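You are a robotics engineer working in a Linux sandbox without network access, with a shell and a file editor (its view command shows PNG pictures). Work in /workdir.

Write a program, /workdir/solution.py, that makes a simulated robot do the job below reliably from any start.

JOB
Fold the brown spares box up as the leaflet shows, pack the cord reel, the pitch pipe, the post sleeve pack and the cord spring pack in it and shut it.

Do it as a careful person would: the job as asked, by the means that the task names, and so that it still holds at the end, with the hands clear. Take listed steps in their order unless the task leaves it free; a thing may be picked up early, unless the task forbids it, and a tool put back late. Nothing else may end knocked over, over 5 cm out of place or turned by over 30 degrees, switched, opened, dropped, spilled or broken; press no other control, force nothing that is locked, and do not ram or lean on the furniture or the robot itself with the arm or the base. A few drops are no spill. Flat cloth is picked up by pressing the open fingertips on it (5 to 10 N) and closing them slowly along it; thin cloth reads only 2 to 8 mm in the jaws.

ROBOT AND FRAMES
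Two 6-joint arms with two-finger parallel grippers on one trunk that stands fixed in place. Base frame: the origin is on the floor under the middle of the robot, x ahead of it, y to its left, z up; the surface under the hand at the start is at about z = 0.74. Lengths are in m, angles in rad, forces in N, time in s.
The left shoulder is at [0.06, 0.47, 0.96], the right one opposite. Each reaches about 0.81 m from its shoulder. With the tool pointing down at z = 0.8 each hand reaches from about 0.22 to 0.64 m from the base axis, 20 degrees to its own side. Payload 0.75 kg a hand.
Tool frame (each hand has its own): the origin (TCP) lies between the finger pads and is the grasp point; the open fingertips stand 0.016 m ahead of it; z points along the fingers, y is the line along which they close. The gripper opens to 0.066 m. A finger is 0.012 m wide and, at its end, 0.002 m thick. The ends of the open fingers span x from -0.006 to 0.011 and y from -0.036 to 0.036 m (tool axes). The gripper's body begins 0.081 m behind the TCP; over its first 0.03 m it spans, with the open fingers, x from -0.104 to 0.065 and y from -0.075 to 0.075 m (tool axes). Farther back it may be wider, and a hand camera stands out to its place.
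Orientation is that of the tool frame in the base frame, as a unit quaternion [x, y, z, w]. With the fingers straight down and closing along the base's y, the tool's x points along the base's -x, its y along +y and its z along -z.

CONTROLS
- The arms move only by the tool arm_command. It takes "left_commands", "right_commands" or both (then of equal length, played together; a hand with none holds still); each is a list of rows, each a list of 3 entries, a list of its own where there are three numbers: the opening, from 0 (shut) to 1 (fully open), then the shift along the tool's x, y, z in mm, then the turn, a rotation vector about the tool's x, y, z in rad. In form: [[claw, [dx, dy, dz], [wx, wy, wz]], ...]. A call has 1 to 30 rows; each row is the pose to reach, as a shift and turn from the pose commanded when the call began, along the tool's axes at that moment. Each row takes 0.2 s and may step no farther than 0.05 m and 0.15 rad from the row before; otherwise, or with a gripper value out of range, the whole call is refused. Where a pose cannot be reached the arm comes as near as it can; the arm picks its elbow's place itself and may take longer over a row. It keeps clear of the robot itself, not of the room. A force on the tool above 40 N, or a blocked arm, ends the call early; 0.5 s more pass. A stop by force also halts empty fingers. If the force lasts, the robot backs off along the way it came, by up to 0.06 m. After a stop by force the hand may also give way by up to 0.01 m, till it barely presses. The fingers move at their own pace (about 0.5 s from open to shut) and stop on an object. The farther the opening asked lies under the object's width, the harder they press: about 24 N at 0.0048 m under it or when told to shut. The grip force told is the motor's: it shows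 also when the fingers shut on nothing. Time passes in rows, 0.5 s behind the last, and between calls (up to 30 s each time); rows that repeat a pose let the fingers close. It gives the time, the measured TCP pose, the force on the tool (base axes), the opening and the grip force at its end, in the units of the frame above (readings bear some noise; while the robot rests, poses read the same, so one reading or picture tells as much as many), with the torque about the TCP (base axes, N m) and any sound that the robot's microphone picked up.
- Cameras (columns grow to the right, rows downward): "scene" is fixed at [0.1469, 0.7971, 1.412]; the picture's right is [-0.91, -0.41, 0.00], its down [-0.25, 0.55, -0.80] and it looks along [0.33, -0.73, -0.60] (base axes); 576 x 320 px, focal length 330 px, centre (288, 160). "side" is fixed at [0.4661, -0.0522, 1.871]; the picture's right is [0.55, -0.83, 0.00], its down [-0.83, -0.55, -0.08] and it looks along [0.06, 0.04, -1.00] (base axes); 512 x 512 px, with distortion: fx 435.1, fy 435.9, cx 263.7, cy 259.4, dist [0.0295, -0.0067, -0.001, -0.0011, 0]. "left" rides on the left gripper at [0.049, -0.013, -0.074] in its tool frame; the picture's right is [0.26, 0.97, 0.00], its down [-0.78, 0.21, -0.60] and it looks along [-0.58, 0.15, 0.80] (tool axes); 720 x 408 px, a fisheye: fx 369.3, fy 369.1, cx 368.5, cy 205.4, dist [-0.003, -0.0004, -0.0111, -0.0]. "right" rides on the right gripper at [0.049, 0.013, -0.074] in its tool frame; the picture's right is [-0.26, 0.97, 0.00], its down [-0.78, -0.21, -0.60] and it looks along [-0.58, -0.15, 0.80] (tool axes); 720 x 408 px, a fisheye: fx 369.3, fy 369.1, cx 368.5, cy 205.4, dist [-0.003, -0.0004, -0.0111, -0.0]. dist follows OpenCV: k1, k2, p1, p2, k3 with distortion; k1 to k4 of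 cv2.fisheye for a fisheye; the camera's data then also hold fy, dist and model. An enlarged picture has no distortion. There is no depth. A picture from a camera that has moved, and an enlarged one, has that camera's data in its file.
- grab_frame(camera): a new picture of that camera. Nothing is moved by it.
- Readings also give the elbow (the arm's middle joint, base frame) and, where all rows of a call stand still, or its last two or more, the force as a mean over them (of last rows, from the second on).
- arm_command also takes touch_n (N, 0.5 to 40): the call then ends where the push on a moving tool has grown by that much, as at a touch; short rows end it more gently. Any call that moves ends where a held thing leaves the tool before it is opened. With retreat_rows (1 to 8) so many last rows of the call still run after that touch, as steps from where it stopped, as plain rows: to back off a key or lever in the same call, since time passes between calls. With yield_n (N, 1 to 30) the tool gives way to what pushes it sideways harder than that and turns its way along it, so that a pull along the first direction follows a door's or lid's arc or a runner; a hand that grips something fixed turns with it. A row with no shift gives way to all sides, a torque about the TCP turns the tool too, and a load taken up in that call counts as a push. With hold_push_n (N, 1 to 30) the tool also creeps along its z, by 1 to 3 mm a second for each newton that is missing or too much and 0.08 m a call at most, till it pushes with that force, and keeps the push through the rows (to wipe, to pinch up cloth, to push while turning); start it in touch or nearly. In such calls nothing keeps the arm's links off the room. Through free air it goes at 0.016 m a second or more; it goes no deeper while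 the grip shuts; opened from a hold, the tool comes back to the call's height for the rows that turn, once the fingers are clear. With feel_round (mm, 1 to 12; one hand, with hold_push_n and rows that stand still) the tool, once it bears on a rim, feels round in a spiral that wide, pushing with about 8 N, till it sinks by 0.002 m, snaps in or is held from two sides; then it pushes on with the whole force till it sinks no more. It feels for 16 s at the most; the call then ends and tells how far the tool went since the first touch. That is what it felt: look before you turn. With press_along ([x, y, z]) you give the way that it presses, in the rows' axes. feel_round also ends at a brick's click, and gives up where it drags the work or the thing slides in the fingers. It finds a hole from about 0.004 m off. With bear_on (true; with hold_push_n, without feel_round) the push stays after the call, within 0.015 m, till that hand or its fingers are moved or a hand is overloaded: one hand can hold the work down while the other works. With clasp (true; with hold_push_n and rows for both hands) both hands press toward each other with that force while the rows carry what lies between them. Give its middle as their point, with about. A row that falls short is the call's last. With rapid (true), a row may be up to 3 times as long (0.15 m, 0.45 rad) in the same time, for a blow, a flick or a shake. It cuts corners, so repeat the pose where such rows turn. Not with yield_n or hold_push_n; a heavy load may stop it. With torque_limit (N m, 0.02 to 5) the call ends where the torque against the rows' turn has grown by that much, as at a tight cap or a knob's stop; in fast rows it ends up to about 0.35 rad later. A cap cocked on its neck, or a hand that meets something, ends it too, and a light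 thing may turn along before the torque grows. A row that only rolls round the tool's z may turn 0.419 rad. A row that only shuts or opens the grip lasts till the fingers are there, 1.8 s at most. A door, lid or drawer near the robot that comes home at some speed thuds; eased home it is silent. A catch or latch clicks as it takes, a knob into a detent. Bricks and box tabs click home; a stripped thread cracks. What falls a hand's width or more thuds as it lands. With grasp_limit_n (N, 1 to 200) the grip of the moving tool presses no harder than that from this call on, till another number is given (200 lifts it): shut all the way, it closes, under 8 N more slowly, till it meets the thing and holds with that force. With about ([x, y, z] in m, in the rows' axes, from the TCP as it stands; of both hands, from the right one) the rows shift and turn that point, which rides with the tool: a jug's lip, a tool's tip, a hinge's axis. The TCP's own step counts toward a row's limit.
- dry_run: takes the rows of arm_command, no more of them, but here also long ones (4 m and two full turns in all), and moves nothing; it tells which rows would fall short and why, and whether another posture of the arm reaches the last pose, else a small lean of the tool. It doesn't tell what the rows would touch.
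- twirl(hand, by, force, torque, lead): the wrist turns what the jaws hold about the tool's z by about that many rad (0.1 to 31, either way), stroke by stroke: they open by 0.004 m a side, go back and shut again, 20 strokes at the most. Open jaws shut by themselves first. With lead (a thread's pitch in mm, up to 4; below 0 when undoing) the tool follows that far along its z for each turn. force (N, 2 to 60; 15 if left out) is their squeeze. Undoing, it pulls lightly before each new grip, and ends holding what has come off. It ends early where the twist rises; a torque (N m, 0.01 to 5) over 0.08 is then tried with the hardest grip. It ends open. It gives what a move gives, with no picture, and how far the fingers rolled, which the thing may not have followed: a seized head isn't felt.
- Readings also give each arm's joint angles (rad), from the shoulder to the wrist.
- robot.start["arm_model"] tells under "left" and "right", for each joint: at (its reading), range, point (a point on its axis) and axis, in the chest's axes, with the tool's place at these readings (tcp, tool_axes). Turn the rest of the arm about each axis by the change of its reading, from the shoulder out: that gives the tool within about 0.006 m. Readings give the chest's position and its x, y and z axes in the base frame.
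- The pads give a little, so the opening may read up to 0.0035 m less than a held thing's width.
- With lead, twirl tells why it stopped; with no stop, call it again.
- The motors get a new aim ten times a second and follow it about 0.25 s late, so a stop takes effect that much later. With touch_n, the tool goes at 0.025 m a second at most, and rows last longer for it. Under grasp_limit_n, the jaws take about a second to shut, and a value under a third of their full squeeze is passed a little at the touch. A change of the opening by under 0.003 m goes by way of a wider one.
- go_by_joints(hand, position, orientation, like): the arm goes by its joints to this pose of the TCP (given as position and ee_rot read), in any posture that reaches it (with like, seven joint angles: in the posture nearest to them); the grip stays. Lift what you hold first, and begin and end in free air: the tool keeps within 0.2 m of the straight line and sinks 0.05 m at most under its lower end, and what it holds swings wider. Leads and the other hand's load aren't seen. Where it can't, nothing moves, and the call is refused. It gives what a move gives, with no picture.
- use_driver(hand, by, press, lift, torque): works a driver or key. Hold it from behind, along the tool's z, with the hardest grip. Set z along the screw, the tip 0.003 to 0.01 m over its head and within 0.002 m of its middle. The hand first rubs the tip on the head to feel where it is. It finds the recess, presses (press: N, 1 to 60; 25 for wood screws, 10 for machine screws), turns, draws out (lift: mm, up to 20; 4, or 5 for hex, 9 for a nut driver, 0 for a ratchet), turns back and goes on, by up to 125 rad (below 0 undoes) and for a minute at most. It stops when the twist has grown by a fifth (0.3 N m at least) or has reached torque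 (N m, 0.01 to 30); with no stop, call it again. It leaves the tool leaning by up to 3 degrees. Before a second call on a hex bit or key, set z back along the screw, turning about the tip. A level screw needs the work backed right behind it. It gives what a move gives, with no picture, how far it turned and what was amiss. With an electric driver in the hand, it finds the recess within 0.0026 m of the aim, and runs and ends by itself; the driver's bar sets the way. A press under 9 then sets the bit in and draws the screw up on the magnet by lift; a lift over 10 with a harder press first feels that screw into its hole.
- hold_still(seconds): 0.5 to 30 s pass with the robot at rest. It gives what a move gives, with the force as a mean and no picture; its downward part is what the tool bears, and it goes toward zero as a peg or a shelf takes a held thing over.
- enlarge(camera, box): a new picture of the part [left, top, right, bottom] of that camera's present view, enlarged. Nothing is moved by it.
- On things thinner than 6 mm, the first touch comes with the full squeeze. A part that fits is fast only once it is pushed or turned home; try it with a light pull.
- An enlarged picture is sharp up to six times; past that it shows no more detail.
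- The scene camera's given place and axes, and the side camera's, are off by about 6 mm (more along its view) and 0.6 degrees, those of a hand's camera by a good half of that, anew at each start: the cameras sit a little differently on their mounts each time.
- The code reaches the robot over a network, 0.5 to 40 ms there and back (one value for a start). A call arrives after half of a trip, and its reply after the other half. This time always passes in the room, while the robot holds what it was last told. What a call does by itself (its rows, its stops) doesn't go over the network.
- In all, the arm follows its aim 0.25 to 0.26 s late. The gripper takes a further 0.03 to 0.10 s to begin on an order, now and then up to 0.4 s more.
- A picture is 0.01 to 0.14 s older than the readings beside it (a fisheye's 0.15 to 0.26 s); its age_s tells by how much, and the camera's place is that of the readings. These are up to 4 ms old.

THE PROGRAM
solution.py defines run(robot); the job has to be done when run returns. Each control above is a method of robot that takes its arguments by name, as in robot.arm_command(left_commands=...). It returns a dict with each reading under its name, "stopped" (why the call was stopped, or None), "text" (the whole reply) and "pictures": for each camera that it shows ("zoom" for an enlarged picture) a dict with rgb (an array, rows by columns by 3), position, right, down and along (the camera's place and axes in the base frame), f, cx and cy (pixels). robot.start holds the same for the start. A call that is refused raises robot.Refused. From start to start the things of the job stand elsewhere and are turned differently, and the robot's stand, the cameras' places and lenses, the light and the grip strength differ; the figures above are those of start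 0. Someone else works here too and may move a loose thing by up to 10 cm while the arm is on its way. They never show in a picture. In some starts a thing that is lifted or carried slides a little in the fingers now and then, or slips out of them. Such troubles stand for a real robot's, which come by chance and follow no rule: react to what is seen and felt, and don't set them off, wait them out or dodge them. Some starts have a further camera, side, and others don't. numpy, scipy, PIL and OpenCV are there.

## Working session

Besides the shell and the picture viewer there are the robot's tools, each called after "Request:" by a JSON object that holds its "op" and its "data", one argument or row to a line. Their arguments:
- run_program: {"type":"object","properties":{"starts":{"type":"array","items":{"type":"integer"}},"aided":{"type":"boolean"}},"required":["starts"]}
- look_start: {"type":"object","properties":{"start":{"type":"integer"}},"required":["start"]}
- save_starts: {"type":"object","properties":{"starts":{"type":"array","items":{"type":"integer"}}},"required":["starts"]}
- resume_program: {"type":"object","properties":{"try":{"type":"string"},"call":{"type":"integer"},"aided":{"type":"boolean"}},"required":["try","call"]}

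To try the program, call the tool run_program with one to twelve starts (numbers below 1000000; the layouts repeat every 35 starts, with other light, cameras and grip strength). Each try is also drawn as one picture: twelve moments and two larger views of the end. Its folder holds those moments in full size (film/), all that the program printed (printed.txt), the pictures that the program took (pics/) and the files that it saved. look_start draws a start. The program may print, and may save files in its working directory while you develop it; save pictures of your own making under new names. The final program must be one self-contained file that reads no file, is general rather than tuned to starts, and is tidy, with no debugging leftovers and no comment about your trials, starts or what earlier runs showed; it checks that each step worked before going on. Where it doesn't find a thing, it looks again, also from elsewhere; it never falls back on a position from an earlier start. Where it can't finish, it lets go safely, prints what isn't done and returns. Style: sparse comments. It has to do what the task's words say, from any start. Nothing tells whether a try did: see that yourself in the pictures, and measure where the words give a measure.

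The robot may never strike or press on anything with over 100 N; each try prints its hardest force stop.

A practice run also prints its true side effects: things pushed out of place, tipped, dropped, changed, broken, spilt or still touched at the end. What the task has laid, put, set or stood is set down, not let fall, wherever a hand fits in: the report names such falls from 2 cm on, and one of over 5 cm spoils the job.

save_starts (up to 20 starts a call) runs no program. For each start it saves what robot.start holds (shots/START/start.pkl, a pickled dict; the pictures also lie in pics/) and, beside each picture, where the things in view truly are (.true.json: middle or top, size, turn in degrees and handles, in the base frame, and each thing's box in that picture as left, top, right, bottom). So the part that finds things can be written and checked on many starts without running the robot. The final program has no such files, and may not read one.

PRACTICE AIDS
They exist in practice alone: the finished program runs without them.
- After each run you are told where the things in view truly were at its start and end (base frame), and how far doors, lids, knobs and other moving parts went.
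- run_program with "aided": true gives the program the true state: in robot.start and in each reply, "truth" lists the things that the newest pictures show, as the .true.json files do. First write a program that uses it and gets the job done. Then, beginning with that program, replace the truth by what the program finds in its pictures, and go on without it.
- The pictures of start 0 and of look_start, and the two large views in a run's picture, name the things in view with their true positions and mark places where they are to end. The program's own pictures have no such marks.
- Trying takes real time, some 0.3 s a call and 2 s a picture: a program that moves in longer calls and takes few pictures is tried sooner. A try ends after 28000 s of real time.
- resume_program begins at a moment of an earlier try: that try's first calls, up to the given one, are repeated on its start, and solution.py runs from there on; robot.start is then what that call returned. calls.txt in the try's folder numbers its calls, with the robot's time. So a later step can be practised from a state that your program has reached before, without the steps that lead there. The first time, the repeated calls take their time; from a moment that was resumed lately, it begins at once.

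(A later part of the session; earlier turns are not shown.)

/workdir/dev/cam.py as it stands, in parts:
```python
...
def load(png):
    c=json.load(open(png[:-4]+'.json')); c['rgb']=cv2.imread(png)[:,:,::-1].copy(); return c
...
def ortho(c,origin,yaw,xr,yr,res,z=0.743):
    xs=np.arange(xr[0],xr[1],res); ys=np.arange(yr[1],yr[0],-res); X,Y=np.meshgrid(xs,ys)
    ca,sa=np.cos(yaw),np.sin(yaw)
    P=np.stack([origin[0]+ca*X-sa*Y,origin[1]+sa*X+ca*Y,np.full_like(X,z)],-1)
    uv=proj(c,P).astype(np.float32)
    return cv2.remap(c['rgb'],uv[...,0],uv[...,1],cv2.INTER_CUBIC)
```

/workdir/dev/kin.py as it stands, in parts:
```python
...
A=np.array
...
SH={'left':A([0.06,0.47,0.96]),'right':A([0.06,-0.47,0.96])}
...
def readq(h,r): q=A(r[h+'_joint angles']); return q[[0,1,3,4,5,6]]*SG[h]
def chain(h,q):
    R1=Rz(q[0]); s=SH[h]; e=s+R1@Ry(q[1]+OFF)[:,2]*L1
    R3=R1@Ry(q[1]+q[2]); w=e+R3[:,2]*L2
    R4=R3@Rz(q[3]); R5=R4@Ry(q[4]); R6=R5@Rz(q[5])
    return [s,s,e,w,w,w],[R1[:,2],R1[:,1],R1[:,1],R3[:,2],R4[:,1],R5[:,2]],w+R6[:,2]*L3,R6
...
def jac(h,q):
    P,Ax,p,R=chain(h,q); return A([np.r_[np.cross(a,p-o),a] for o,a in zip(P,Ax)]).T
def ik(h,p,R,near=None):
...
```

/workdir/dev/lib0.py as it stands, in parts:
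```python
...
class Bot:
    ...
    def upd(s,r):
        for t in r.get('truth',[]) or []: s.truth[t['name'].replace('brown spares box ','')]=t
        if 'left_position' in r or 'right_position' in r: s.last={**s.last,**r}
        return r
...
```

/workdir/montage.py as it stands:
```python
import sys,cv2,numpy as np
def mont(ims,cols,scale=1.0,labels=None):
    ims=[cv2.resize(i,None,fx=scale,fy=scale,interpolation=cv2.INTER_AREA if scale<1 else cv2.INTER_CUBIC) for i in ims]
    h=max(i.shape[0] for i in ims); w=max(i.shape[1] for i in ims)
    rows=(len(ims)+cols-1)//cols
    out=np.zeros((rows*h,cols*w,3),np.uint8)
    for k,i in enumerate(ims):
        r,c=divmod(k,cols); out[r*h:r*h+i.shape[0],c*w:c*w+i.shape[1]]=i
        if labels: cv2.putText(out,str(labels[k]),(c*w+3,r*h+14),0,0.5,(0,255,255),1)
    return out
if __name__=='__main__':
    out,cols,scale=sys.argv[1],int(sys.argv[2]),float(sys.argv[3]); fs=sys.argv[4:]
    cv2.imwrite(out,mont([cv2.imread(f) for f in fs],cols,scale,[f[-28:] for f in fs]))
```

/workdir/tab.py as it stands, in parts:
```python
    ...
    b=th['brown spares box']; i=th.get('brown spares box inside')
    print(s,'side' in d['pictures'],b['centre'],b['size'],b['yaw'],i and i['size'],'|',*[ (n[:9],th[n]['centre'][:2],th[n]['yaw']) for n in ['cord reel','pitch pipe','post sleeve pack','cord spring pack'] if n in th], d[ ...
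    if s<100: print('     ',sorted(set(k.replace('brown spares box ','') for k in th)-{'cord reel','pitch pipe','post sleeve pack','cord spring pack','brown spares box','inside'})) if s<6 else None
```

```bash
cd /workdir; python3 - <<'E'
import sys; sys.path.insert(0,'/workdir/dev')
from kin import *
import pickle,cv2
np.set_printoptions(precision=1,suppress=True,linewidth=160)
def grav(h,q):
    P,Ax,p,R=chain(h,q)
    m=[(P[2],0.8),((P[2]+P[3])/2,0.9),(P[3],0.3),(P[3]+R[:,2]*0.1-R[:,0]*0.015,0.7)]
    return A([sum(Ax[j]@np.cross(x-P[j],[0,0,-9.81*k]) for x,k in m[(0,0,1,3,3,3)[j]:]) for j in range(6)])
for s in (5,3):
    D=pickle.load(open(f'/workdir/runs/008_start{s}/data.pkl','rb'))
    for h in SH:
        E=[];Q=[];K=[];G=[]
        for kind,cmd,r,pic in D:
            q=ik(h,A(r[h+'_position']),Rot.from_quat(r[h+'_ee_rot']).as_matrix(),near=readq(h,r)); qc=ik(h,*cmd[h],near=q)
            E.append(qc-q);Q.append(q);K.append(kind);G.append(grav(h,q))
        E=A(E)[1:]*1000;dQ=np.diff(Q,axis=0);K=A(K)[1:];G=A(G)[1:]
        print(s,h)
        for j in range(6):
            o=''
            for sg in(1,-1):
              for k in (0,1):
                m=(dQ[:,j]*sg>0.006)&(K==k)
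                o+=f' dir{sg:+d} kind{k}: {E[m,j].mean():5.1f}±{E[m,j].std():3.1f} '
              m=(dQ[:,j]*sg>0.006)
              if j in(1,2): o+=str(np.polyfit(G[m,j],E[m,j],1))
            print('  j',j,o,'G %.1f..%.1f'%(G[:,j].min(),G[:,j].max()))
E
```

```text
5 left
  j 0  dir+1 kind0:   2.2±2.5  dir+1 kind1:   2.0±1.7  dir-1 kind0:  -1.8±1.3  dir-1 kind1:  -2.4±1.5  G 0.0..0.0
  j 1  dir+1 kind0:  12.6±2.6  dir+1 kind1:  10.5±2.2 [-0.8 17. ] dir-1 kind0: -11.2±12.0  dir-1 kind1: -19.0±2.8 [-2.3  0.2] G 5.2..9.2
  j 2  dir+1 kind0:   2.8±5.5  dir+1 kind1:   6.3±2.0 [0.7 2.8] dir-1 kind0:  -8.2±5.2  dir-1 kind1:  -5.9±2.6 [  1.2 -10.8] G 2.8..4.3
  j 3  dir+1 kind0:   2.2±6.3  dir+1 kind1:   2.9±4.6  dir-1 kind0:  -4.5±6.5  dir-1 kind1:  -1.1±4.8  G -0.4..0.4
  j 4  dir+1 kind0:   1.3±4.0  dir+1 kind1:   1.0±2.9  dir-1 kind0:  -2.1±4.9  dir-1 kind1:  -5.6±3.5  G -0.2..0.3
  j 5  dir+1 kind0:   2.2±6.1  dir+1 kind1:   0.7±6.8  dir-1 kind0:  -5.5±6.0  dir-1 kind1:  -4.1±3.6  G -0.0..0.0
5 right
  j 0  dir+1 kind0:   2.7±1.6  dir+1 kind1:   2.3±1.8  dir-1 kind0:  -1.0±1.5  dir-1 kind1:  -3.7±1.6  G 0.0..0.0
  j 1  dir+1 kind0:  14.9±4.0  dir+1 kind1:  16.1±3.1 [-0.8 22.3] dir-1 kind0:  -4.6±13.9  dir-1 kind1: -17.2±5.0 [-2.8  8.5] G 4.0..10.5
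  j 2  dir+1 kind0:  -1.8±7.5  dir+1 kind1:   4.9±4.3 [-1.3  7.8] dir-1 kind0:  -8.9±3.2  dir-1 kind1: -10.0±4.0 [-2.6 -0.1] G 2.9..4.3
  j 3  dir+1 kind0:  -3.3±6.7  dir+1 kind1:  -3.7±7.2  dir-1 kind0: -10.2±9.5  dir-1 kind1:  -7.6±7.8  G -0.3..0.4
  j 4  dir+1 kind0:   0.7±3.6  dir+1 kind1:   1.9±4.4  dir-1 kind0:   0.5±6.8  dir-1 kind1:  -4.0±4.9  G -0.3..0.4
  j 5  dir+1 kind0:  10.5±10.8  dir+1 kind1:   6.1±6.9  dir-1 kind0:   0.8±7.5  dir-1 kind1:  -0.8±6.7  G -0.0..0.0
3 left
  j 0  dir+1 kind0:   0.6±1.3  dir+1 kind1:   1.5±1.9  dir-1 kind0:  -1.5±2.2  dir-1 kind1:  -2.8±1.7  G 0.0..0.0
  j 1  dir+1 kind0:  11.4±1.5  dir+1 kind1:  11.7±2.2 [-1.4 23. ] dir-1 kind0: -12.8±13.5  dir-1 kind1: -19.4±3.3 [-1.  -9.7] G 5.2..9.2
  j 2  dir+1 kind0:   1.4±6.0  dir+1 kind1:   7.9±4.2 [-5.6 25.6] dir-1 kind0:  -6.2±1.4  dir-1 kind1:  -6.7±4.4 [-0.8 -3.5] G 2.8..4.3
  j 3  dir+1 kind0:  -0.0±8.4  dir+1 kind1:   1.7±4.7  dir-1 kind0:  -1.6±2.8  dir-1 kind1:  -1.1±4.5  G -0.4..0.4
  j 4  dir+1 kind0:   0.6±3.8  dir+1 kind1:   1.9±5.0  dir-1 kind0:   3.1±4.4  dir-1 kind1:  -6.1±4.4  G -0.2..0.3
  j 5  dir+1 kind0:   4.1±4.3  dir+1 kind1:   2.8±7.2  dir-1 kind0:  -2.8±6.7  dir-1 kind1:  -5.4±4.3  G -0.0..0.0
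3 right
  j 0  dir+1 kind0:   2.7±2.7  dir+1 kind1:   1.5±2.1  dir-1 kind0:  -4.9±2.0  dir-1 kind1:  -2.5±1.9  G 0.0..0.0
  j 1  dir+1 kind0:  12.1±3.9  dir+1 kind1:  14.6±2.9 [-0.8 20. ] dir-1 kind0:  -9.7±15.6  dir-1 kind1: -21.6±3.8 [-1.6 -4.7] G 4.0..10.5
  j 2  dir+1 kind0:   3.0±8.4  dir+1 kind1:   8.0±2.5 [-1.  10.1] dir-1 kind0:  -5.0±5.4  dir-1 kind1:  -6.3±3.3 [-0.5 -3.9] G 3.0..4.3
  j 3  dir+1 kind0:   2.3±6.7  dir+1 kind1:  -1.3±8.3  dir-1 kind0:  -6.8±4.0  dir-1 kind1:  -4.0±6.1  G -0.3..0.4
  j 4  dir+1 kind0:   0.4±4.6  dir+1 kind1:   1.4±4.0  dir-1 kind0:  -2.7±3.0  dir-1 kind1:  -6.4±3.4  G -0.3..0.4
  j 5  dir+1 kind0:   4.4±2.9  dir+1 kind1:   3.0±6.2  dir-1 kind0:  -5.3±5.5  dir-1 kind1:  -0.7±7.9  G -0.0..0.0
```

```bash
cd /workdir; python3 - <<'E'
import sys; sys.path.insert(0,'/workdir/dev')
from kin import *
import pickle,cv2
np.set_printoptions(precision=2,suppress=True,linewidth=160)
for s in (5,3):
    D=pickle.load(open(f'/workdir/runs/008_start{s}/data.pkl','rb'))
    for h in SH:
      for lam in (0,0.1,0.3,1,3,1e3):
        X=[];Y=[]
        for kind,cmd,r,pic in D:
            q=ik(h,A(r[h+'_position']),Rot.from_quat(r[h+'_ee_rot']).as_matrix(),near=readq(h,r)); qc=ik(h,*cmd[h],near=q)
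            J=jac(h,q); M=np.linalg.solve(J@J.T+np.diag([0,0,0,1,1,1])*lam,J)[:3]
            X.append(np.c_[-M*(qc-q),M]); Y.append(r[h+'_contact_force'])
        X=np.vstack(X);Y=np.concatenate(Y); k=np.linalg.lstsq(X,Y,rcond=None)[0]
        print(s,h,lam,k[:6],(Y-X@k).std(),Y.std())
E
```

```text
5 left 0 [ 54.66  74.52 107.31  19.22  -6.75 -17.34] 1.2970416981214739 3.6081255537103845
5 left 0.1 [ 62.91  75.52 127.4   40.79   8.4  -23.14] 1.2912734196931521 3.6081255537103845
5 left 0.3 [ 64.79  74.76 157.05  57.37  44.84 -16.65] 1.299333303698004 3.6081255537103845
5 left 1 [ 64.52  68.34 218.95  67.43 101.04  -4.88] 1.3511349355852318 3.6081255537103845
5 left 3 [ 60.92  61.65 266.12 100.81 110.17  53.53] 1.435514363498327 3.6081255537103845
5 left 1000.0 [   54.58    57.15   300.37   135.62    97.23 13884.69] 1.5443865933409033 3.6081255537103845
5 right 0 [ 71.76  69.81 125.46  -8.33 -66.91  -2.15] 1.8837664281782502 4.361203546256708
5 right 0.1 [ 66.32  73.02 143.58   8.09 -29.87  -3.07] 1.95836651681092 4.361203546256708
5 right 0.3 [ 55.54  75.15 173.43  45.02  54.19   9.28] 2.021127444789995 4.361203546256708
5 right 1 [ 57.07  74.25 240.68 110.61 157.98  89.72] 2.0958337065903168 4.361203546256708
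5 right 3 [ 75.14  70.63 292.82 178.75 167.31 209.55] 2.2167854796939306 4.361203546256708
5 right 1000.0 [   90.2     67.15   321.28   234.59   151.43 27922.72] 2.3524579237591814 4.361203546256708
3 left 0 [ 47.49  93.18 114.84 -47.73 -26.43   3.59] 1.664941171116462 4.294799728184705
3 left 0.1 [ 53.87  93.74 131.74 -62.77 -11.71  -2.96] 1.7667374804975458 4.294799728184705
3 left 0.3 [ 71.55  89.85 154.91  -9.62  34.98  -8.29] 1.8783543023963563 4.294799728184705
3 left 1 [ 63.45  75.91 213.79 100.26 141.37  70.84] 1.9356682704063644 4.294799728184705
3 left 3 [ 34.74  66.54 269.28 165.61 190.54 279.87] 1.9648589627621462 4.294799728184705
3 left 1000.0 [   21.12    61.15   310.99   250.39   199.9  76612.43] 2.0321268724204606 4.294799728184705
3 right 0 [32.57 83.18 94.86  5.77  2.31 -4.71] 1.5840485617408357 4.092210908773164
3 right 0.1 [ 23.4   85.06 113.04   4.79  30.03  -5.02] 1.7056304600929961 4.092210908773164
3 right 0.3 [ 10.3   86.1  140.98  13.52  70.08  -4.69] 1.8331320948206098 4.092210908773164
3 right 1 [ -5.08  85.28 187.12  13.72 105.12  12.86] 2.010034061144538 4.092210908773164
3 right 3 [  1.37  82.42 211.7   29.02  89.85  50.81] 2.2120913898973553 4.092210908773164
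3 right 1000.0 [    8.97    78.82   223.79    82.07    61.55 14937.5 ] 2.3601066712645205 4.092210908773164
```

```bash
cd /workdir; python3 - <<'E'
import sys; sys.path.insert(0,'/workdir/dev'); sys.path.insert(0,'/workdir')
from cam import *
import montage
ims=[]
for s in range(35):
    c=load(f'/workdir/shots/{s}/pics/000_side.png')
    o=ortho(c,(0,0),-np.pi/2,(-0.7,0.7),(0.1,0.95),0.0037,z=0.74)[:,:,::-1].copy()
    for x in np.arange(0.2,0.91,0.1):
        r=int((0.95-x)/0.0037)
        for y in np.arange(-0.6,0.61,0.1): cv2.circle(o,(int((0.7-y)/0.0037),r),1,(0,0,255) if abs(x-0.4)<0.01 or abs(y)<0.01 else (255,0,0),-1)
    ims.append(o)
cv2.imwrite('/workdir/v/m.png',montage.mont(ims,5,1.0,list(range(35))))
E
```

```text
(no output)
```

View /workdir/v/m.png

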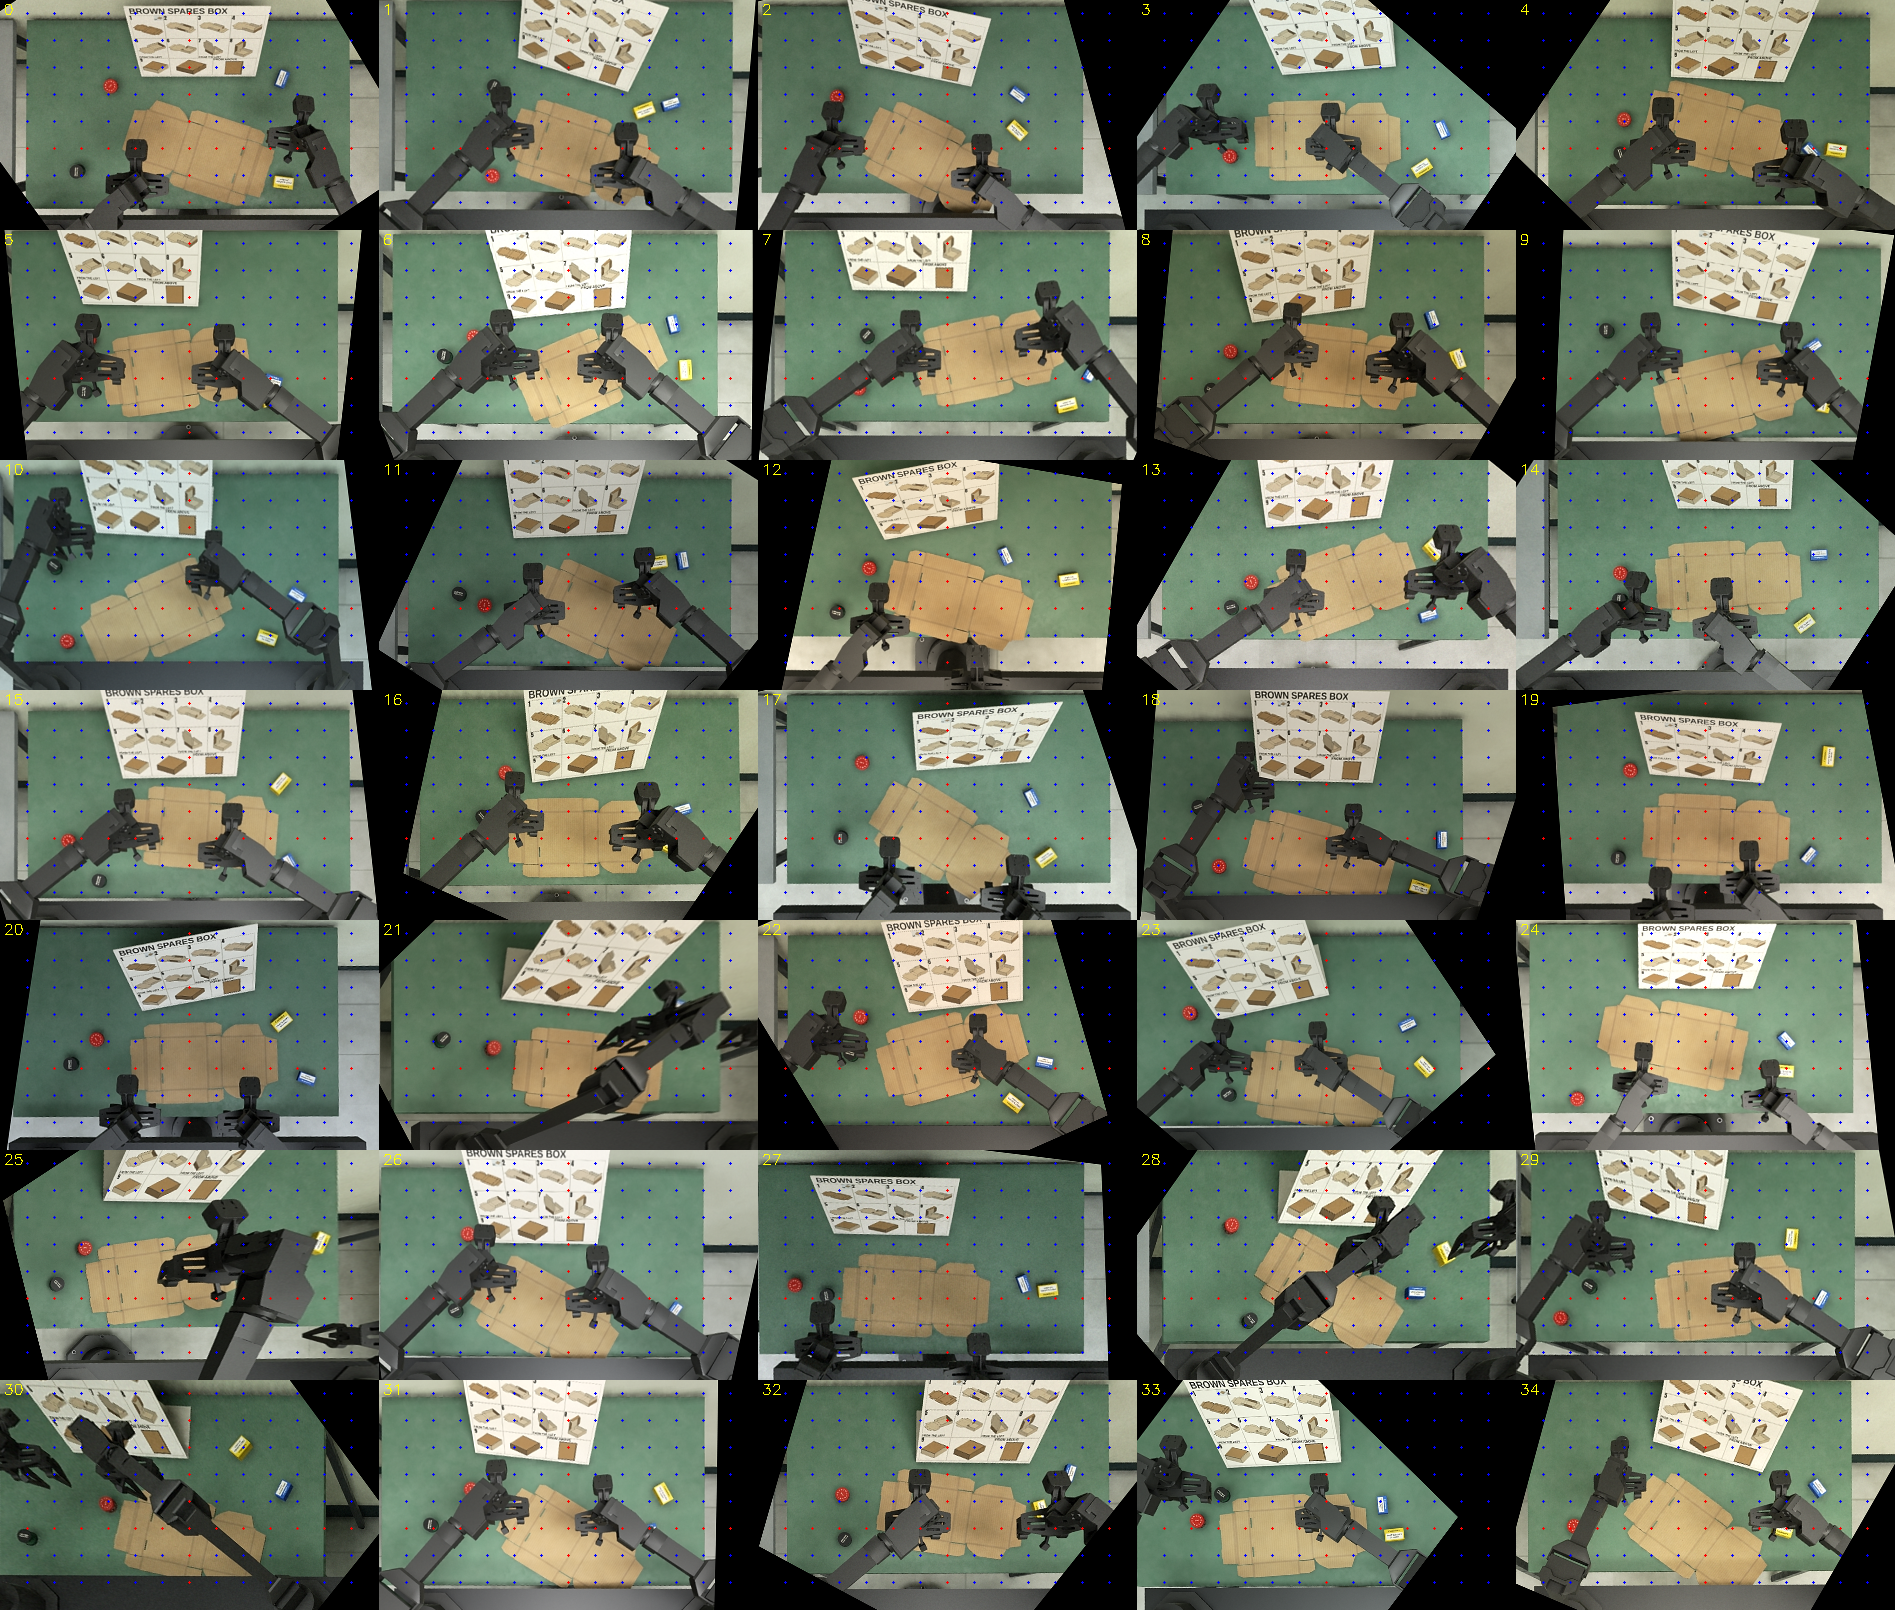

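```bash
mkdir -p /workdir/src; cd /workdir
cat > src/a_base.py <<'E'
import cv2
import numpy as np
from scipy.ndimage import map_coordinates
from scipy.optimize import least_squares
from scipy.spatial.transform import Rotation

A = np.array
MM = 1e-3
TABLE = 0.74
CARD = 0.003
X, Y, Z = np.eye(3)
rad = np.radians


class Failed(Exception):
    pass


def unit(v):
    v = np.asarray(v, float)
    return v / np.linalg.norm(v)


def cross(a, b):
    return A([a[1] * b[2] - a[2] * b[1], a[2] * b[0] - a[0] * b[2], a[0] * b[1] - a[1] * b[0]])


def rot(v):
    return cv2.Rodrigues(np.asarray(v, float))[0]


def log_rot(R):
    return Rotation.from_matrix(R).as_rotvec()


def rot_y(a):
    c, s = np.cos(a), np.sin(a)
    return A([[c, 0, s], [0, 1, 0], [-s, 0, c]])


def rot_z(a):
    c, s = np.cos(a), np.sin(a)
    return A([[c, -s, 0], [s, c, 0], [0, 0, 1]])


def wrap(a):
    return (a + np.pi) % (2 * np.pi) - np.pi


def frame(z, y):
    z = unit(z)
    y = unit(np.asarray(y, float) - z * (z @ y))
    return np.column_stack([cross(y, z), y, z])


def leaning(heading, lean, roll=0.0):
    """Fingers lean towards a heading, from straight down (degrees)."""
    return rot_z(rad(heading)) @ rot_y(-rad(lean)) @ np.diag([-1.0, 1, -1]) @ rot_z(rad(roll))


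E
cat > src/b_arm.py <<'E'
# ---------------------------------------------------------------- arms

UPPER, FORE, HAND, ELBOW_BEND = 0.3059, 0.3, 0.1997, 0.1974
TIP = A([0.0, 0.0, 0.016])
Q_LOW = A([-3.0, -1.75, 0.40, -2.95, -1.78, -2.98])
Q_HIGH = A([3.0, 1.19, 3.0, 2.95, 2.15, 2.98])
STIFFNESS = A([150.0, 200.0, 200.0, 40.0, 60.0, 20.0])
PLAY = A([[2.3, 13, 7, 2, 1.5, 3], [-2.3, -19.5, -7, -2, -4, -3]]) * 1e-3
FULL_OPEN = 0.066


class Arm:
    """Poses are those of the shut fingertips, corrected by the calibration."""

    def __init__(self, name):
        self.name = name
        self.side = 1 if name == 'left' else -1
        self.shoulder = A([0.06, 0.47 * self.side, 0.96])
        self.signs = A([-1, 1, 1, -1, 1, -1]) if name == 'left' else np.ones(6)
        self.errors = np.zeros(16)
        self.play = PLAY.copy()
        self.way = np.zeros(6)
        self.trim = np.zeros(6)
        self.force = np.zeros(3)

    def chain(self, q):
        base = rot_z(q[0])
        elbow = self.shoulder + base @ rot_y(q[1] + ELBOW_BEND)[:, 2] * UPPER
        fore = base @ rot_y(q[1] + q[2])
        wrist = elbow + fore[:, 2] * FORE
        rolled = fore @ rot_z(q[3])
        R = rolled @ rot_y(q[4]) @ rot_z(q[5])
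        points = [self.shoulder, self.shoulder, elbow, wrist, wrist, wrist]
        axes = [Z, base[:, 1], base[:, 1], fore[:, 2], rolled[:, 1], R[:, 2]]
        return wrist + R[:, 2] * HAND, R, points, axes

    def tip(self, q):
        p, R = self.chain(q)[:2]
        return p + R @ TIP, R

    def jacobian(self, q):
        p, R, points, axes = self.chain(q)
        p = p + R @ TIP
        return A([[*cross(a, p - o), *a] for o, a in zip(points, axes)]).T

    def solve(self, p, R, near=None, limits=True):
        w = p - R @ (TIP + Z * HAND) - self.shoulder
        r = np.hypot(w[0], w[1])
        c = (r * r + w[2] ** 2 - UPPER ** 2 - FORE ** 2) / (2 * UPPER * FORE)
        if c > 1 and limits:
            return None
        c = min(c, 1)
        bend = np.arccos(c)
        q0 = np.arctan2(w[1], w[0])
        q1 = np.arctan2(r, w[2]) - np.arctan2(FORE * np.sin(bend), UPPER + FORE * c) - ELBOW_BEND
        q2 = bend + ELBOW_BEND
        M = (rot_z(q0) @ rot_y(q1 + q2)).T @ R
        q3, q4, q5 = np.arctan2(M[1, 2], M[0, 2]), np.arccos(min(M[2, 2], 1)), np.arctan2(M[2, 1], -M[2, 0])
        q = A([q0, q1, q2, q3, q4, q5])
        if near is not None:
            both = [q, A([q0, q1, q2, q3 + np.pi, -q4, q5 + np.pi])]
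            q = min((near + wrap(s - near) for s in both), key=lambda s: np.abs(s - near).sum())
        if limits and (np.any(q < Q_LOW) or np.any(q > Q_HIGH)):
            return None
        return q

    def joints_at(self, p, R, near):
        q = near.copy()
        for _ in range(3):
            at, turn = self.tip(q)
            J = self.jacobian(q) * A([1, 1, 1, 0.2, 0.2, 0.2])[:, None]
            miss = np.r_[p - at, 0.2 * log_rot(R @ turn.T)]
            q += np.linalg.solve(J.T @ J + 1e-4 * np.eye(6), J.T @ miss)
        return q

    def load(self, q):
        _, R, points, axes = self.chain(q)
        elbow, wrist = points[2], points[3]
        masses = [(elbow, 0.8), ((elbow + wrist) / 2, 0.9), (wrist, 0.3), (wrist + R @ [-0.015, 0, 0.1], 0.7)]
        return A([sum(-9.81 * m * cross(at - points[j], Z) @ axes[j] for at, m in masses[first:])
                  for j, first in ((1, 0), (2, 1), (3, 3), (4, 3))]) - [7, 3.5, 0, 0]

    def offset(self, q, errors=None, load=None):
        errors = self.errors if errors is None else errors
        d = errors[:6].copy()
        d[1:5] += errors[6:10] * (self.load(q) if load is None else load)
        return d

    def read(self, reply):
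        R = Rotation.from_quat(reply[self.name + '_ee_rot']).as_matrix()
        p = A(reply[self.name + '_position'])
        self.told = p, R
        near = A(reply[self.name + '_joint angles'])[[0, 1, 3, 4, 5, 6]] * self.signs
        self.motors = self.joints_at(p + R @ TIP, R, near)
        self.width = reply[self.name + '_grip_width']
        self.felt = A(reply[self.name + '_contact_force'])

    @property
    def q(self):
        return self.motors + self.offset(self.motors)

    @property
    def pose(self):
        return self.tip(self.q)

    def rest_here(self):
        self.aim_q = self.q
        self.aim = self.pose
        self.force = np.zeros(3)

    def command_for(self, q, force):
        """Motor aim that brings the joints to q through friction, pressing with force."""
        step = q - self.aim_q
        self.way = np.clip(self.way + step / 0.002, -1, 1)
        self.aim_q = q
        lead = (self.play[0] + self.play[1]) / 2 + self.way * (self.play[0] - self.play[1]) / 2
        press = self.jacobian(q)[:3].T @ force / STIFFNESS
        return self.chain(q - self.offset(q) + lead + press + self.trim)[:2]


class Goal:
    def __init__(self, p=None, R=None, grip=None, force=None):
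        self.p, self.R, self.grip, self.force = p, R, grip, force


class Rig:
    def __init__(self, robot):
        self.robot = robot
        self.left, self.right = self.arms = Arm('left'), Arm('right')
        for arm in self.arms:
            arm.read(robot.start)
            arm.command = arm.told
            arm.grip = min(1.0, arm.width / FULL_OPEN)
            arm.rest_here()

    def other(self, arm):
        return self.left if arm is self.right else self.right

    def call(self, name, **arguments):
        reply = getattr(self.robot, name)(**arguments)
        if 'left_position' in reply:
            for arm in self.arms:
                arm.read(reply)
        return reply

    def rows(self, paths, speed):
        """Cuts the straight pieces between goals into rows of equal number for all arms."""
        now = {a: (*a.aim, a.grip, a.force, a.aim_q) for a in paths}
        rows = {a: [] for a in paths}
        for k in range(max(map(len, paths.values()))):
            ends, n = {}, 1
            for a, path in paths.items():
                g = path[k] if k < len(path) else Goal()
                given = (g.p, g.R, g.grip, g.force)
                p, R, grip, force = (old if new is None else new for old, new in zip(now[a], given))
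                turn = log_rot(now[a][1].T @ R)
                ends[a] = A(p, float), turn, grip, A(force, float)
                way = np.linalg.norm(p - now[a][0]) + np.linalg.norm(force - now[a][3]) * MM
                n = max(n, way / (0.2 * speed), np.linalg.norm(turn) / min(0.13, 1.6 * speed))
            n = int(np.ceil(n))
            for a in paths:
                p0, R0, _, f0, q = now[a]
                p, turn, grip, force = ends[a]
                for s in np.arange(1, n + 1) / n:
                    at, R = p0 + (p - p0) * s, R0 @ rot(turn * s)
                    q = a.solve(at, R, q)
                    if q is None:
                        raise Failed(f'the {a.name} hand does not reach {at.round(3)}')
                    now[a] = (at, R, grip, f0 + (force - f0) * s, q)
                    rows[a].append(now[a])
        return rows

    def play(self, rows, **options):
        commands = {a: [] for a in rows}
        last = {a: a.command for a in rows}
        for k in range(len(next(iter(rows.values())))):
            new = {a: a.command_for(rows[a][k][4], rows[a][k][3]) for a in rows}
            turns = {a: log_rot(last[a][1].T @ new[a][1]) for a in rows}
            n = int(np.ceil(max(max(np.linalg.norm(new[a][0] - last[a][0]) / 0.049,
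                                    np.linalg.norm(turns[a]) / 0.148, 0.1) for a in rows)))
            for a in rows:
                for s in np.arange(1, n + 1) / n:
                    p = last[a][0] + (new[a][0] - last[a][0]) * s
                    commands[a].append((p, last[a][1] @ rot(turns[a] * s), rows[a][k][2]))
            last = new
        for a in rows:
            p, R, a.grip, a.force, _ = rows[a][-1]
            a.aim = p, R
        total = len(next(iter(commands.values())))
        size = int(np.ceil(total / np.ceil(total / 22)))
        for first in range(0, total, size):
            arguments = {}
            for a in rows:
                p0, R0 = a.command
                part = commands[a][first:first + size]
                arguments[a.name + '_commands'] = [
                    [float(grip), (R0.T @ (p - p0) / MM).tolist(), log_rot(R0.T @ R).tolist()] for p, R, grip in part]
                a.command = part[-1][:2]
            reply = self.call('arm_command', **arguments, **options)
            if reply['stopped']:
                for a in rows:
                    a.command = a.told
                    a.way[:] = 0
                    a.rest_here()
                break
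        self.reply = reply
        return reply['stopped']

    def move(self, paths, speed=0.15, wait=0, **options):
        rows = self.rows(paths, speed)
        for a in rows:
            rows[a] += rows[a][-1:] * wait
        return self.play(rows, **options)

    def go(self, arm, p=None, R=None, grip=None, force=None, **options):
        return self.move({arm: [Goal(p, R, grip, force)]}, **options)

    def settle(self, *arms, within=0.0012):
        """In free air: takes out what friction has left between aim and pose."""
        for _ in range(3):
            off = [a for a in arms if np.linalg.norm(a.pose[0] - a.aim[0]) > within]
            if not off:
                break
            for a in off:
                miss = a.aim_q - a.q
                stuck = np.abs(miss) > 0.0012
                onward = stuck & (miss * a.way > 0)
                a.trim += np.where(onward, miss, 0) * 0.8
                a.way = np.where(stuck, np.sign(miss), a.way)
            self.move({a: [Goal()] for a in off}, wait=1)
        for a in arms:
            a.trim *= 1.0

    def look(self, camera, box=None):
        if box is None:
            picture = self.call('grab_frame', camera=camera)['pictures'][camera]
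        else:
            picture = self.call('enlarge', camera=camera, box=box)['pictures']['zoom']
        return View(picture, next((a for a in self.arms if a.name == camera), None), camera)


E
cat > src/c_view.py <<'E'
# ---------------------------------------------------------------- cameras

class View:
    def __init__(self, picture, arm, name):
        self.name, self.arm, self.data = name, arm, picture
        self.rgb = picture['rgb']
        u, _, vt = np.linalg.svd(np.column_stack([picture['right'], picture['down'], picture['along']]))
        self.told = A(picture['position'], float), u @ vt
        self.mount_error = np.zeros(6)
        if arm is not None:
            self.motors, self.load = arm.motors.copy(), arm.load(arm.motors)
            p, R = arm.chain(self.motors)[:2]
            self.mount = R.T @ (self.told[0] - p), R.T @ self.told[1]
        self.place(None)
        image = cv2.GaussianBlur(self.rgb.astype(np.float32), (0, 0), 0.6)
        self.red, self.bright = image[..., 0], image.max(2)
        self.warm = np.log((image[..., 0] + 3) / (image[..., 1] + 3))

    def pose_with(self, errors):
        if self.arm is None:
            errors = self.mount_error if errors is None else errors
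            return self.told[0] + errors[:3], rot(errors[3:]) @ self.told[1]
        errors = self.arm.errors if errors is None else errors
        p, R = self.arm.chain(self.motors + self.arm.offset(self.motors, errors, self.load))[:2]
        return p + R @ (self.mount[0] + errors[10:13]), R @ rot(errors[13:16]) @ self.mount[1]

    def place(self, errors):
        self.p, self.R = self.pose_with(errors)

    def project(self, points, pose=None):
        p, R = (self.p, self.R) if pose is None else pose
        v = (points - p) @ R
        x, y, z = v[..., 0], v[..., 1], v[..., 2]
        d, model = self.data, self.data.get('model')
        if model == 'fisheye':
            r = np.hypot(x, y) + 1e-12
            t = np.minimum(np.arctan2(r, z), 1.35)
            k = d['dist']
            scale = t * (1 + t ** 2 * (k[0] + t ** 2 * (k[1] + t ** 2 * (k[2] + t ** 2 * k[3])))) / r
            x, y = x * scale, y * scale
        else:
            z = np.maximum(z, 1e-3)
            x, y = np.clip(x / z, -3, 3), np.clip(y / z, -3, 3)
            if model == 'radial':
                k1, k2, p1, p2, k3 = d['dist']
                r2 = np.minimum(x * x + y * y, 2.5)
                scale = 1 + r2 * (k1 + r2 * (k2 + r2 * k3))
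                x, y = (x * scale + 2 * p1 * x * y + p2 * (r2 + 2 * x * x),
                        y * scale + p1 * (r2 + 2 * y * y) + 2 * p2 * x * y)
        return np.stack([d['f'] * x + d['cx'], d.get('fy', d['f']) * y + d['cy']], -1)

    @staticmethod
    def sample(image, uv):
        return map_coordinates(image, [uv[..., 1], uv[..., 0]], order=1, cval=np.nan)


HALF_OUTLINE = [(0, -193.3), (35.8, -193.3), (37.9, -196.1), (68.8, -196.1), (70.8, -193.3), (90.7, -193.3),
                (93.6, -137.8), (97.8, -137.8), (99.7, -142.3), (135.4, -142.3), (145.3, -122.3), (145.3, -83.4),
                (147.3, -83.4), (147.3, 83.4), (145.3, 83.4), (145.3, 121.5), (135.4, 141.2), (99.7, 141.2),
                (96.2, 137.8), (92, 138.5), (92.3, 144), (100.1, 145.2), (109, 151.2), (117.2, 160.5),
                (126.1, 173.9), (134.5, 190.6), (134.5, 276.5), (92, 293.3), (92, 300.3), (86.6, 300.3),
                (75, 342.5), (0, 342.5)]
OUTLINE = A(HALF_OUTLINE + [(-x, y) for x, y in HALF_OUTLINE[::-1]]) * MM


def outline_samples(step=0.006):
    points, normals = [], []
    for a, b in zip(OUTLINE[:-1], OUTLINE[1:]):
        length = np.linalg.norm(b - a)
        n = int(length / step + 0.5) if length > 0.009 else 0
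        for k in range(n):
            points.append([*(a + (b - a) * (k + 0.5) / n), CARD])
            normals.append([(b - a)[1] / length, -(b - a)[0] / length, 0])
    return A(points), A(normals)


def placed(pose, points):
    """Box axes to base frame; pose is x, y and yaw."""
    return np.asarray(points) @ rot_z(pose[2]).T + [pose[0], pose[1], TABLE]


def find_outline(view, points, normals, reach):
    """Searches across the expected outline for the step from card to table."""
    uv = view.project(points)
    along = view.project(points + np.cross(Z, normals) * MM) - uv
    n = along[:, ::-1] * [1, -1] / (np.linalg.norm(along, axis=1)[:, None] + 1e-9)
    n *= np.sign(np.sum(n * (view.project(points + normals * MM) - uv), 1))[:, None]
    s = np.arange(-reach - 8, reach + 8.1, 0.5)
    line = uv[:, None] + n[:, None] * s[None, :, None]
    warm, bright, red = (view.sample(image, line) for image in (view.warm, view.bright, view.red))
    k = np.arange(16, len(s) - 16)
    likely = (warm[:, k - 6] > 0.05) & (warm[:, k + 14] < warm[:, k - 6] - 0.25) & (warm[:, k + 14] < -0.05)
    likely &= (bright[:, k - 6] > 60) & (bright[:, k + 14] > 0.3 * bright[:, k - 6])
    score = np.nan_to_num(red[:, k - 2] - red[:, k + 2])
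    best = (score * likely).argmax(1)
    i = np.flatnonzero(((score * likely).max(1) > 12) & (best > 0) & (best < len(k) - 1))
    a, b, c = (score[i, best[i] + d] for d in (-1, 0, 1))
    shift = s[k][best[i]] + np.clip(0.25 * (a - c) / (a - 2 * b + c - 1e-9), -0.5, 0.5)
    return i, uv[i] + n[i] * shift[:, None], n[i]


def gauss_newton(residuals, x, spread, scale, rounds=4):
    """Robust fit; spread is the standard deviation of a zero-mean prior on x."""
    for _ in range(rounds):
        r = residuals(x)
        J = np.column_stack([(residuals(x + d) - r) / 1e-5 for d in np.eye(len(x)) * 1e-5])
        w = 1 / (1 + (r / scale) ** 2) / scale ** 2
        H = J.T @ (J * w[:, None]) + np.diag(1 / spread ** 2)
        x = x - np.linalg.solve(H, J.T @ (w * r) + x / spread ** 2)
    return x, H


ARM_SPREAD = A([0.015] * 3 + [0.03] * 3 + [0.002, 0.003, 0.005, 0.005] + [0.003] * 3 + [0.007] * 3)
MOUNT_SPREAD = A([0.008] * 3 + [0.01] * 3)


def calibrate(rig, views, pose):
    """Fits the blank's place and the errors of joints and cameras to the outline in all views."""
    points, normals = outline_samples()
    names = sorted({v.name for v in views})
    by_hand = {v.name: v.arm is not None for v in views}
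    spread = np.concatenate([[0.05, 0.05, 0.2]] + [ARM_SPREAD if by_hand[n] else MOUNT_SPREAD for n in names])
    ends = np.cumsum([3] + [16 if by_hand[n] else 6 for n in names])
    part = {n: slice(a, b) for n, a, b in zip(names, ends, ends[1:])}
    x = np.zeros(len(spread))
    for reach in (40, 30, 20, 12, 6, 4):
        at = pose + x[:3]
        found = []
        for v in views:
            v.place(x[part[v.name]])
            found.append(find_outline(v, placed(at, points), normals @ rot_z(at[2]).T,
                                      reach if v.arm else max(4, reach // 3)))

        def residuals(x):
            world = placed(pose + x[:3], points)
            return np.concatenate([np.sum((v.project(world[i], v.pose_with(x[part[v.name]])) - uv) * n, 1)
                                   for v, (i, uv, n) in zip(views, found)])
        x = gauss_newton(residuals, x, spread, max(1.0, reach / 5), 2)[0]
    for arm in rig.arms:
        if arm.name in part:
            arm.errors = x[part[arm.name]].copy()
            arm.aim_q = arm.aim_q + arm.offset(arm.aim_q)
            arm.aim = arm.tip(arm.aim_q)
    rig.mount_errors = {n: x[part[n]] for n in names if not by_hand[n]}
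    for v in views:
        v.place(x[part[v.name]])
    return pose + x[:3], np.median(np.abs(residuals(x))), [len(f[0]) for f in found]


E
cat > dev/devlib.py <<'E'
import glob,sys,pickle,time,os
exec(''.join(open(f).read() for f in sorted(glob.glob('/workdir/src/*.py'))))
np.set_printoptions(precision=4,suppress=True,linewidth=170)
class Spy:
    """wraps the robot: counts calls, keeps the truth"""
    def __init__(s,robot,n=0): s.r=robot; s.start=robot.start; s.Refused=robot.Refused; s.n=n; s.truth={}; s.fresh=set(); s.note(robot.start)
    def note(s,r):
        if r.get('truth'): s.fresh=set()
        for t in r.get('truth') or []:
            k=t['name'].replace('brown spares box ',''); s.truth[k]=t; s.fresh.add(k)
        for l in r.get('text','').split('\n'):
            if not(l.startswith(('left','right','clock','chest','taken')) and 'short' not in l or 'times; it has' in l): print('   >>',s.n,l[:250])
        if 'clock' in r: s.clock=r['clock']
    def __getattr__(s,name):
        def f(**k):
            s.n+=1; r=getattr(s.r,name)(**k); s.note(r); return r
        return f
SHORT={'right side':'RS','left side':'LS','right front ear':'RFE','left front ear':'LFE','right back ear':'RBE','left back ear':'LBE','front wall':'FW','wall top':'WT','inner wall':'IW','back wall':'BW','lid':'LID','lid flap':'FL','right lid wing':'RW','left lid wing':'LW'}
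def true_pose(rig):
    T=rig.robot.truth; t=T['brown spares box']; yaw=rad(t['yaw'])
    ks=[k for k in('lid flap','lid','back wall','front wall') if k in rig.robot.fresh and abs(T[k]['pivot'][2]-0.7415)<0.002]
    if ks:
        k=ks[0]; d=(A(T[k]['pivot'])-t['centre'])*(-1 if k=='front wall' else 1); y2=np.arctan2(d[1],d[0])-np.pi/2
        if abs(wrap(y2-yaw))<rad(0.8): yaw+=np.clip(wrap(y2-yaw),-rad(0.5),rad(0.5))
    return A([*t['centre'][:2],yaw])
def state(rig,tag='',cam='scene'):
    if cam: rig.call('grab_frame',camera=cam)
    T=rig.robot.truth
    if not T: return
    t=T['brown spares box']
    print(f'[{rig.robot.n}] {tag} |',' '.join(f"{s}={T[k]['now']:.0f}" for k,s in SHORT.items() if k in rig.robot.fresh and abs(T[k]['now'])>=0.5),'| box',t['centre'],t['yaw'],t['tilt'])
def show(rig,a,tag='',box=None):
    p,R=a.pose; e=p-a.aim[0]; o=p*1000; F=a.felt
    if box is not None: B=rot_z(box[2]); o=(p-[box[0],box[1],TABLE])@B*1000; e=e@B; F=F@B
    print(f'  {tag} {a.name} p',o.round(1),'err',(e*1000).round(1),'deg',np.degrees(log_rot(R@a.aim[1].T)).round(1),'F',F.round(0),'w %.1f'%(a.width*1000))
def save(rig,name,**extra):
    r=rig.robot; rig.robot=None; rp=getattr(rig,'reply',None); rig.reply=None
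    pickle.dump((rig,r.n,r.truth,extra),open(name+'.pkl','wb')); rig.robot=r; rig.reply=rp; print('saved',name,'at call',r.n)
def restore(robot,path):
    rig,n,truth,extra=pickle.load(open(path,'rb')); rig.robot=Spy(robot,n); rig.robot.truth={**truth,**rig.robot.truth}; return rig,extra
def quiet(): sys.stdout=open('log.txt','w',buffering=1)
def zoom(rig,p,size=0.3,cam='side'):
    d=rig.cams[cam]; v=View(d,None,cam); uv=v.project(A(p)); r=size/2*d['f']/np.linalg.norm(A(p)-v.p)
    h,w=d['rgb'].shape[:2]
    return rig.look(cam,[int(max(0,uv[0]-r)),int(max(0,uv[1]-r)),int(min(w,uv[0]+r)),int(min(h,uv[1]+r))])
def quick_cal(rig,pose):
    views=[]
    for dx,dy,z,head,lean,roll in((0.33,0.16,0.95,0,0,0),(0.30,0.17,0.88,-40,25,20),(0.42,0.20,0.92,-90,5,0),(0.45,0.2,0.86,-100,30,-25),(0.40,0.17,0.93,-30,10,100),(0.36,0.15,0.84,-30,0,-20)):
        rig.move({a:[Goal(A([dx,dy*a.side+pose[1]*0.3,z]),leaning(head*a.side,lean,roll*a.side),1)] for a in rig.arms},wait=2)
        views+=[rig.look(a.name) for a in rig.arms]
    views+=[rig.look(c) for c in rig.cams]
    t=time.time(); out=calibrate(rig,views,pose); print('cal',out,pose,time.time()-t)
    for a in rig.arms: print((a.errors*1000).round(1))
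    return out[0]
def begin(robot):
    quiet(); rig=Rig(Spy(robot)); rig.cams={c:p for c,p in robot.start['pictures'].items() if c in('scene','side')}
    return rig
E
cat > solution.py <<'E'
import sys; sys.path.insert(0,'/workdir/dev')
from devlib import *
def run(robot):
    rig=begin(robot); box=quick_cal(rig,true_pose(rig)); L,R=rig.arms
    rig.move({a:[Goal(A([0.36,0.2*a.side,0.85]),leaning(-30*a.side,10),0)] for a in rig.arms})
    save(rig,'cal',box=box)
    data=[]
    for a,p,Rm in((L,[0.47,0.42,0],leaning(0,0)),(R,[0.55,-0.3,0],leaning(20,35))):
        p=A(p)+Z*TABLE
        rig.go(a,p+Z*0.06,Rm); show(rig,a); rig.go(a,p+Z*0.01); show(rig,a); rig.settle(a); show(rig,a,'settled')
        for z in (0.005,0.002,0,-0.002,-0.004):
            rig.go(a,p+Z*z); show(rig,a,z)
        for F in ([0,0,-5],[0,0,-10],[0,0,-20],[6,0,-20],[-6,0,-20],[0,6,-20],[0,-6,-20],[0,0,-20],[0,0,0]):
            rig.go(a,force=A(F,float),speed=0.03,wait=2); show(rig,a,F)
            data.append((a.name,a.motors,a.joints_at(a.command[0]+a.command[1]@TIP,a.command[1],a.motors),a.felt,rig.reply[a.name+'_ft_torque']))
        rig.go(a,p+Z*0.06)
    pickle.dump(data,open('data.pkl','wb'))
E
```

```text
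(no output)
```

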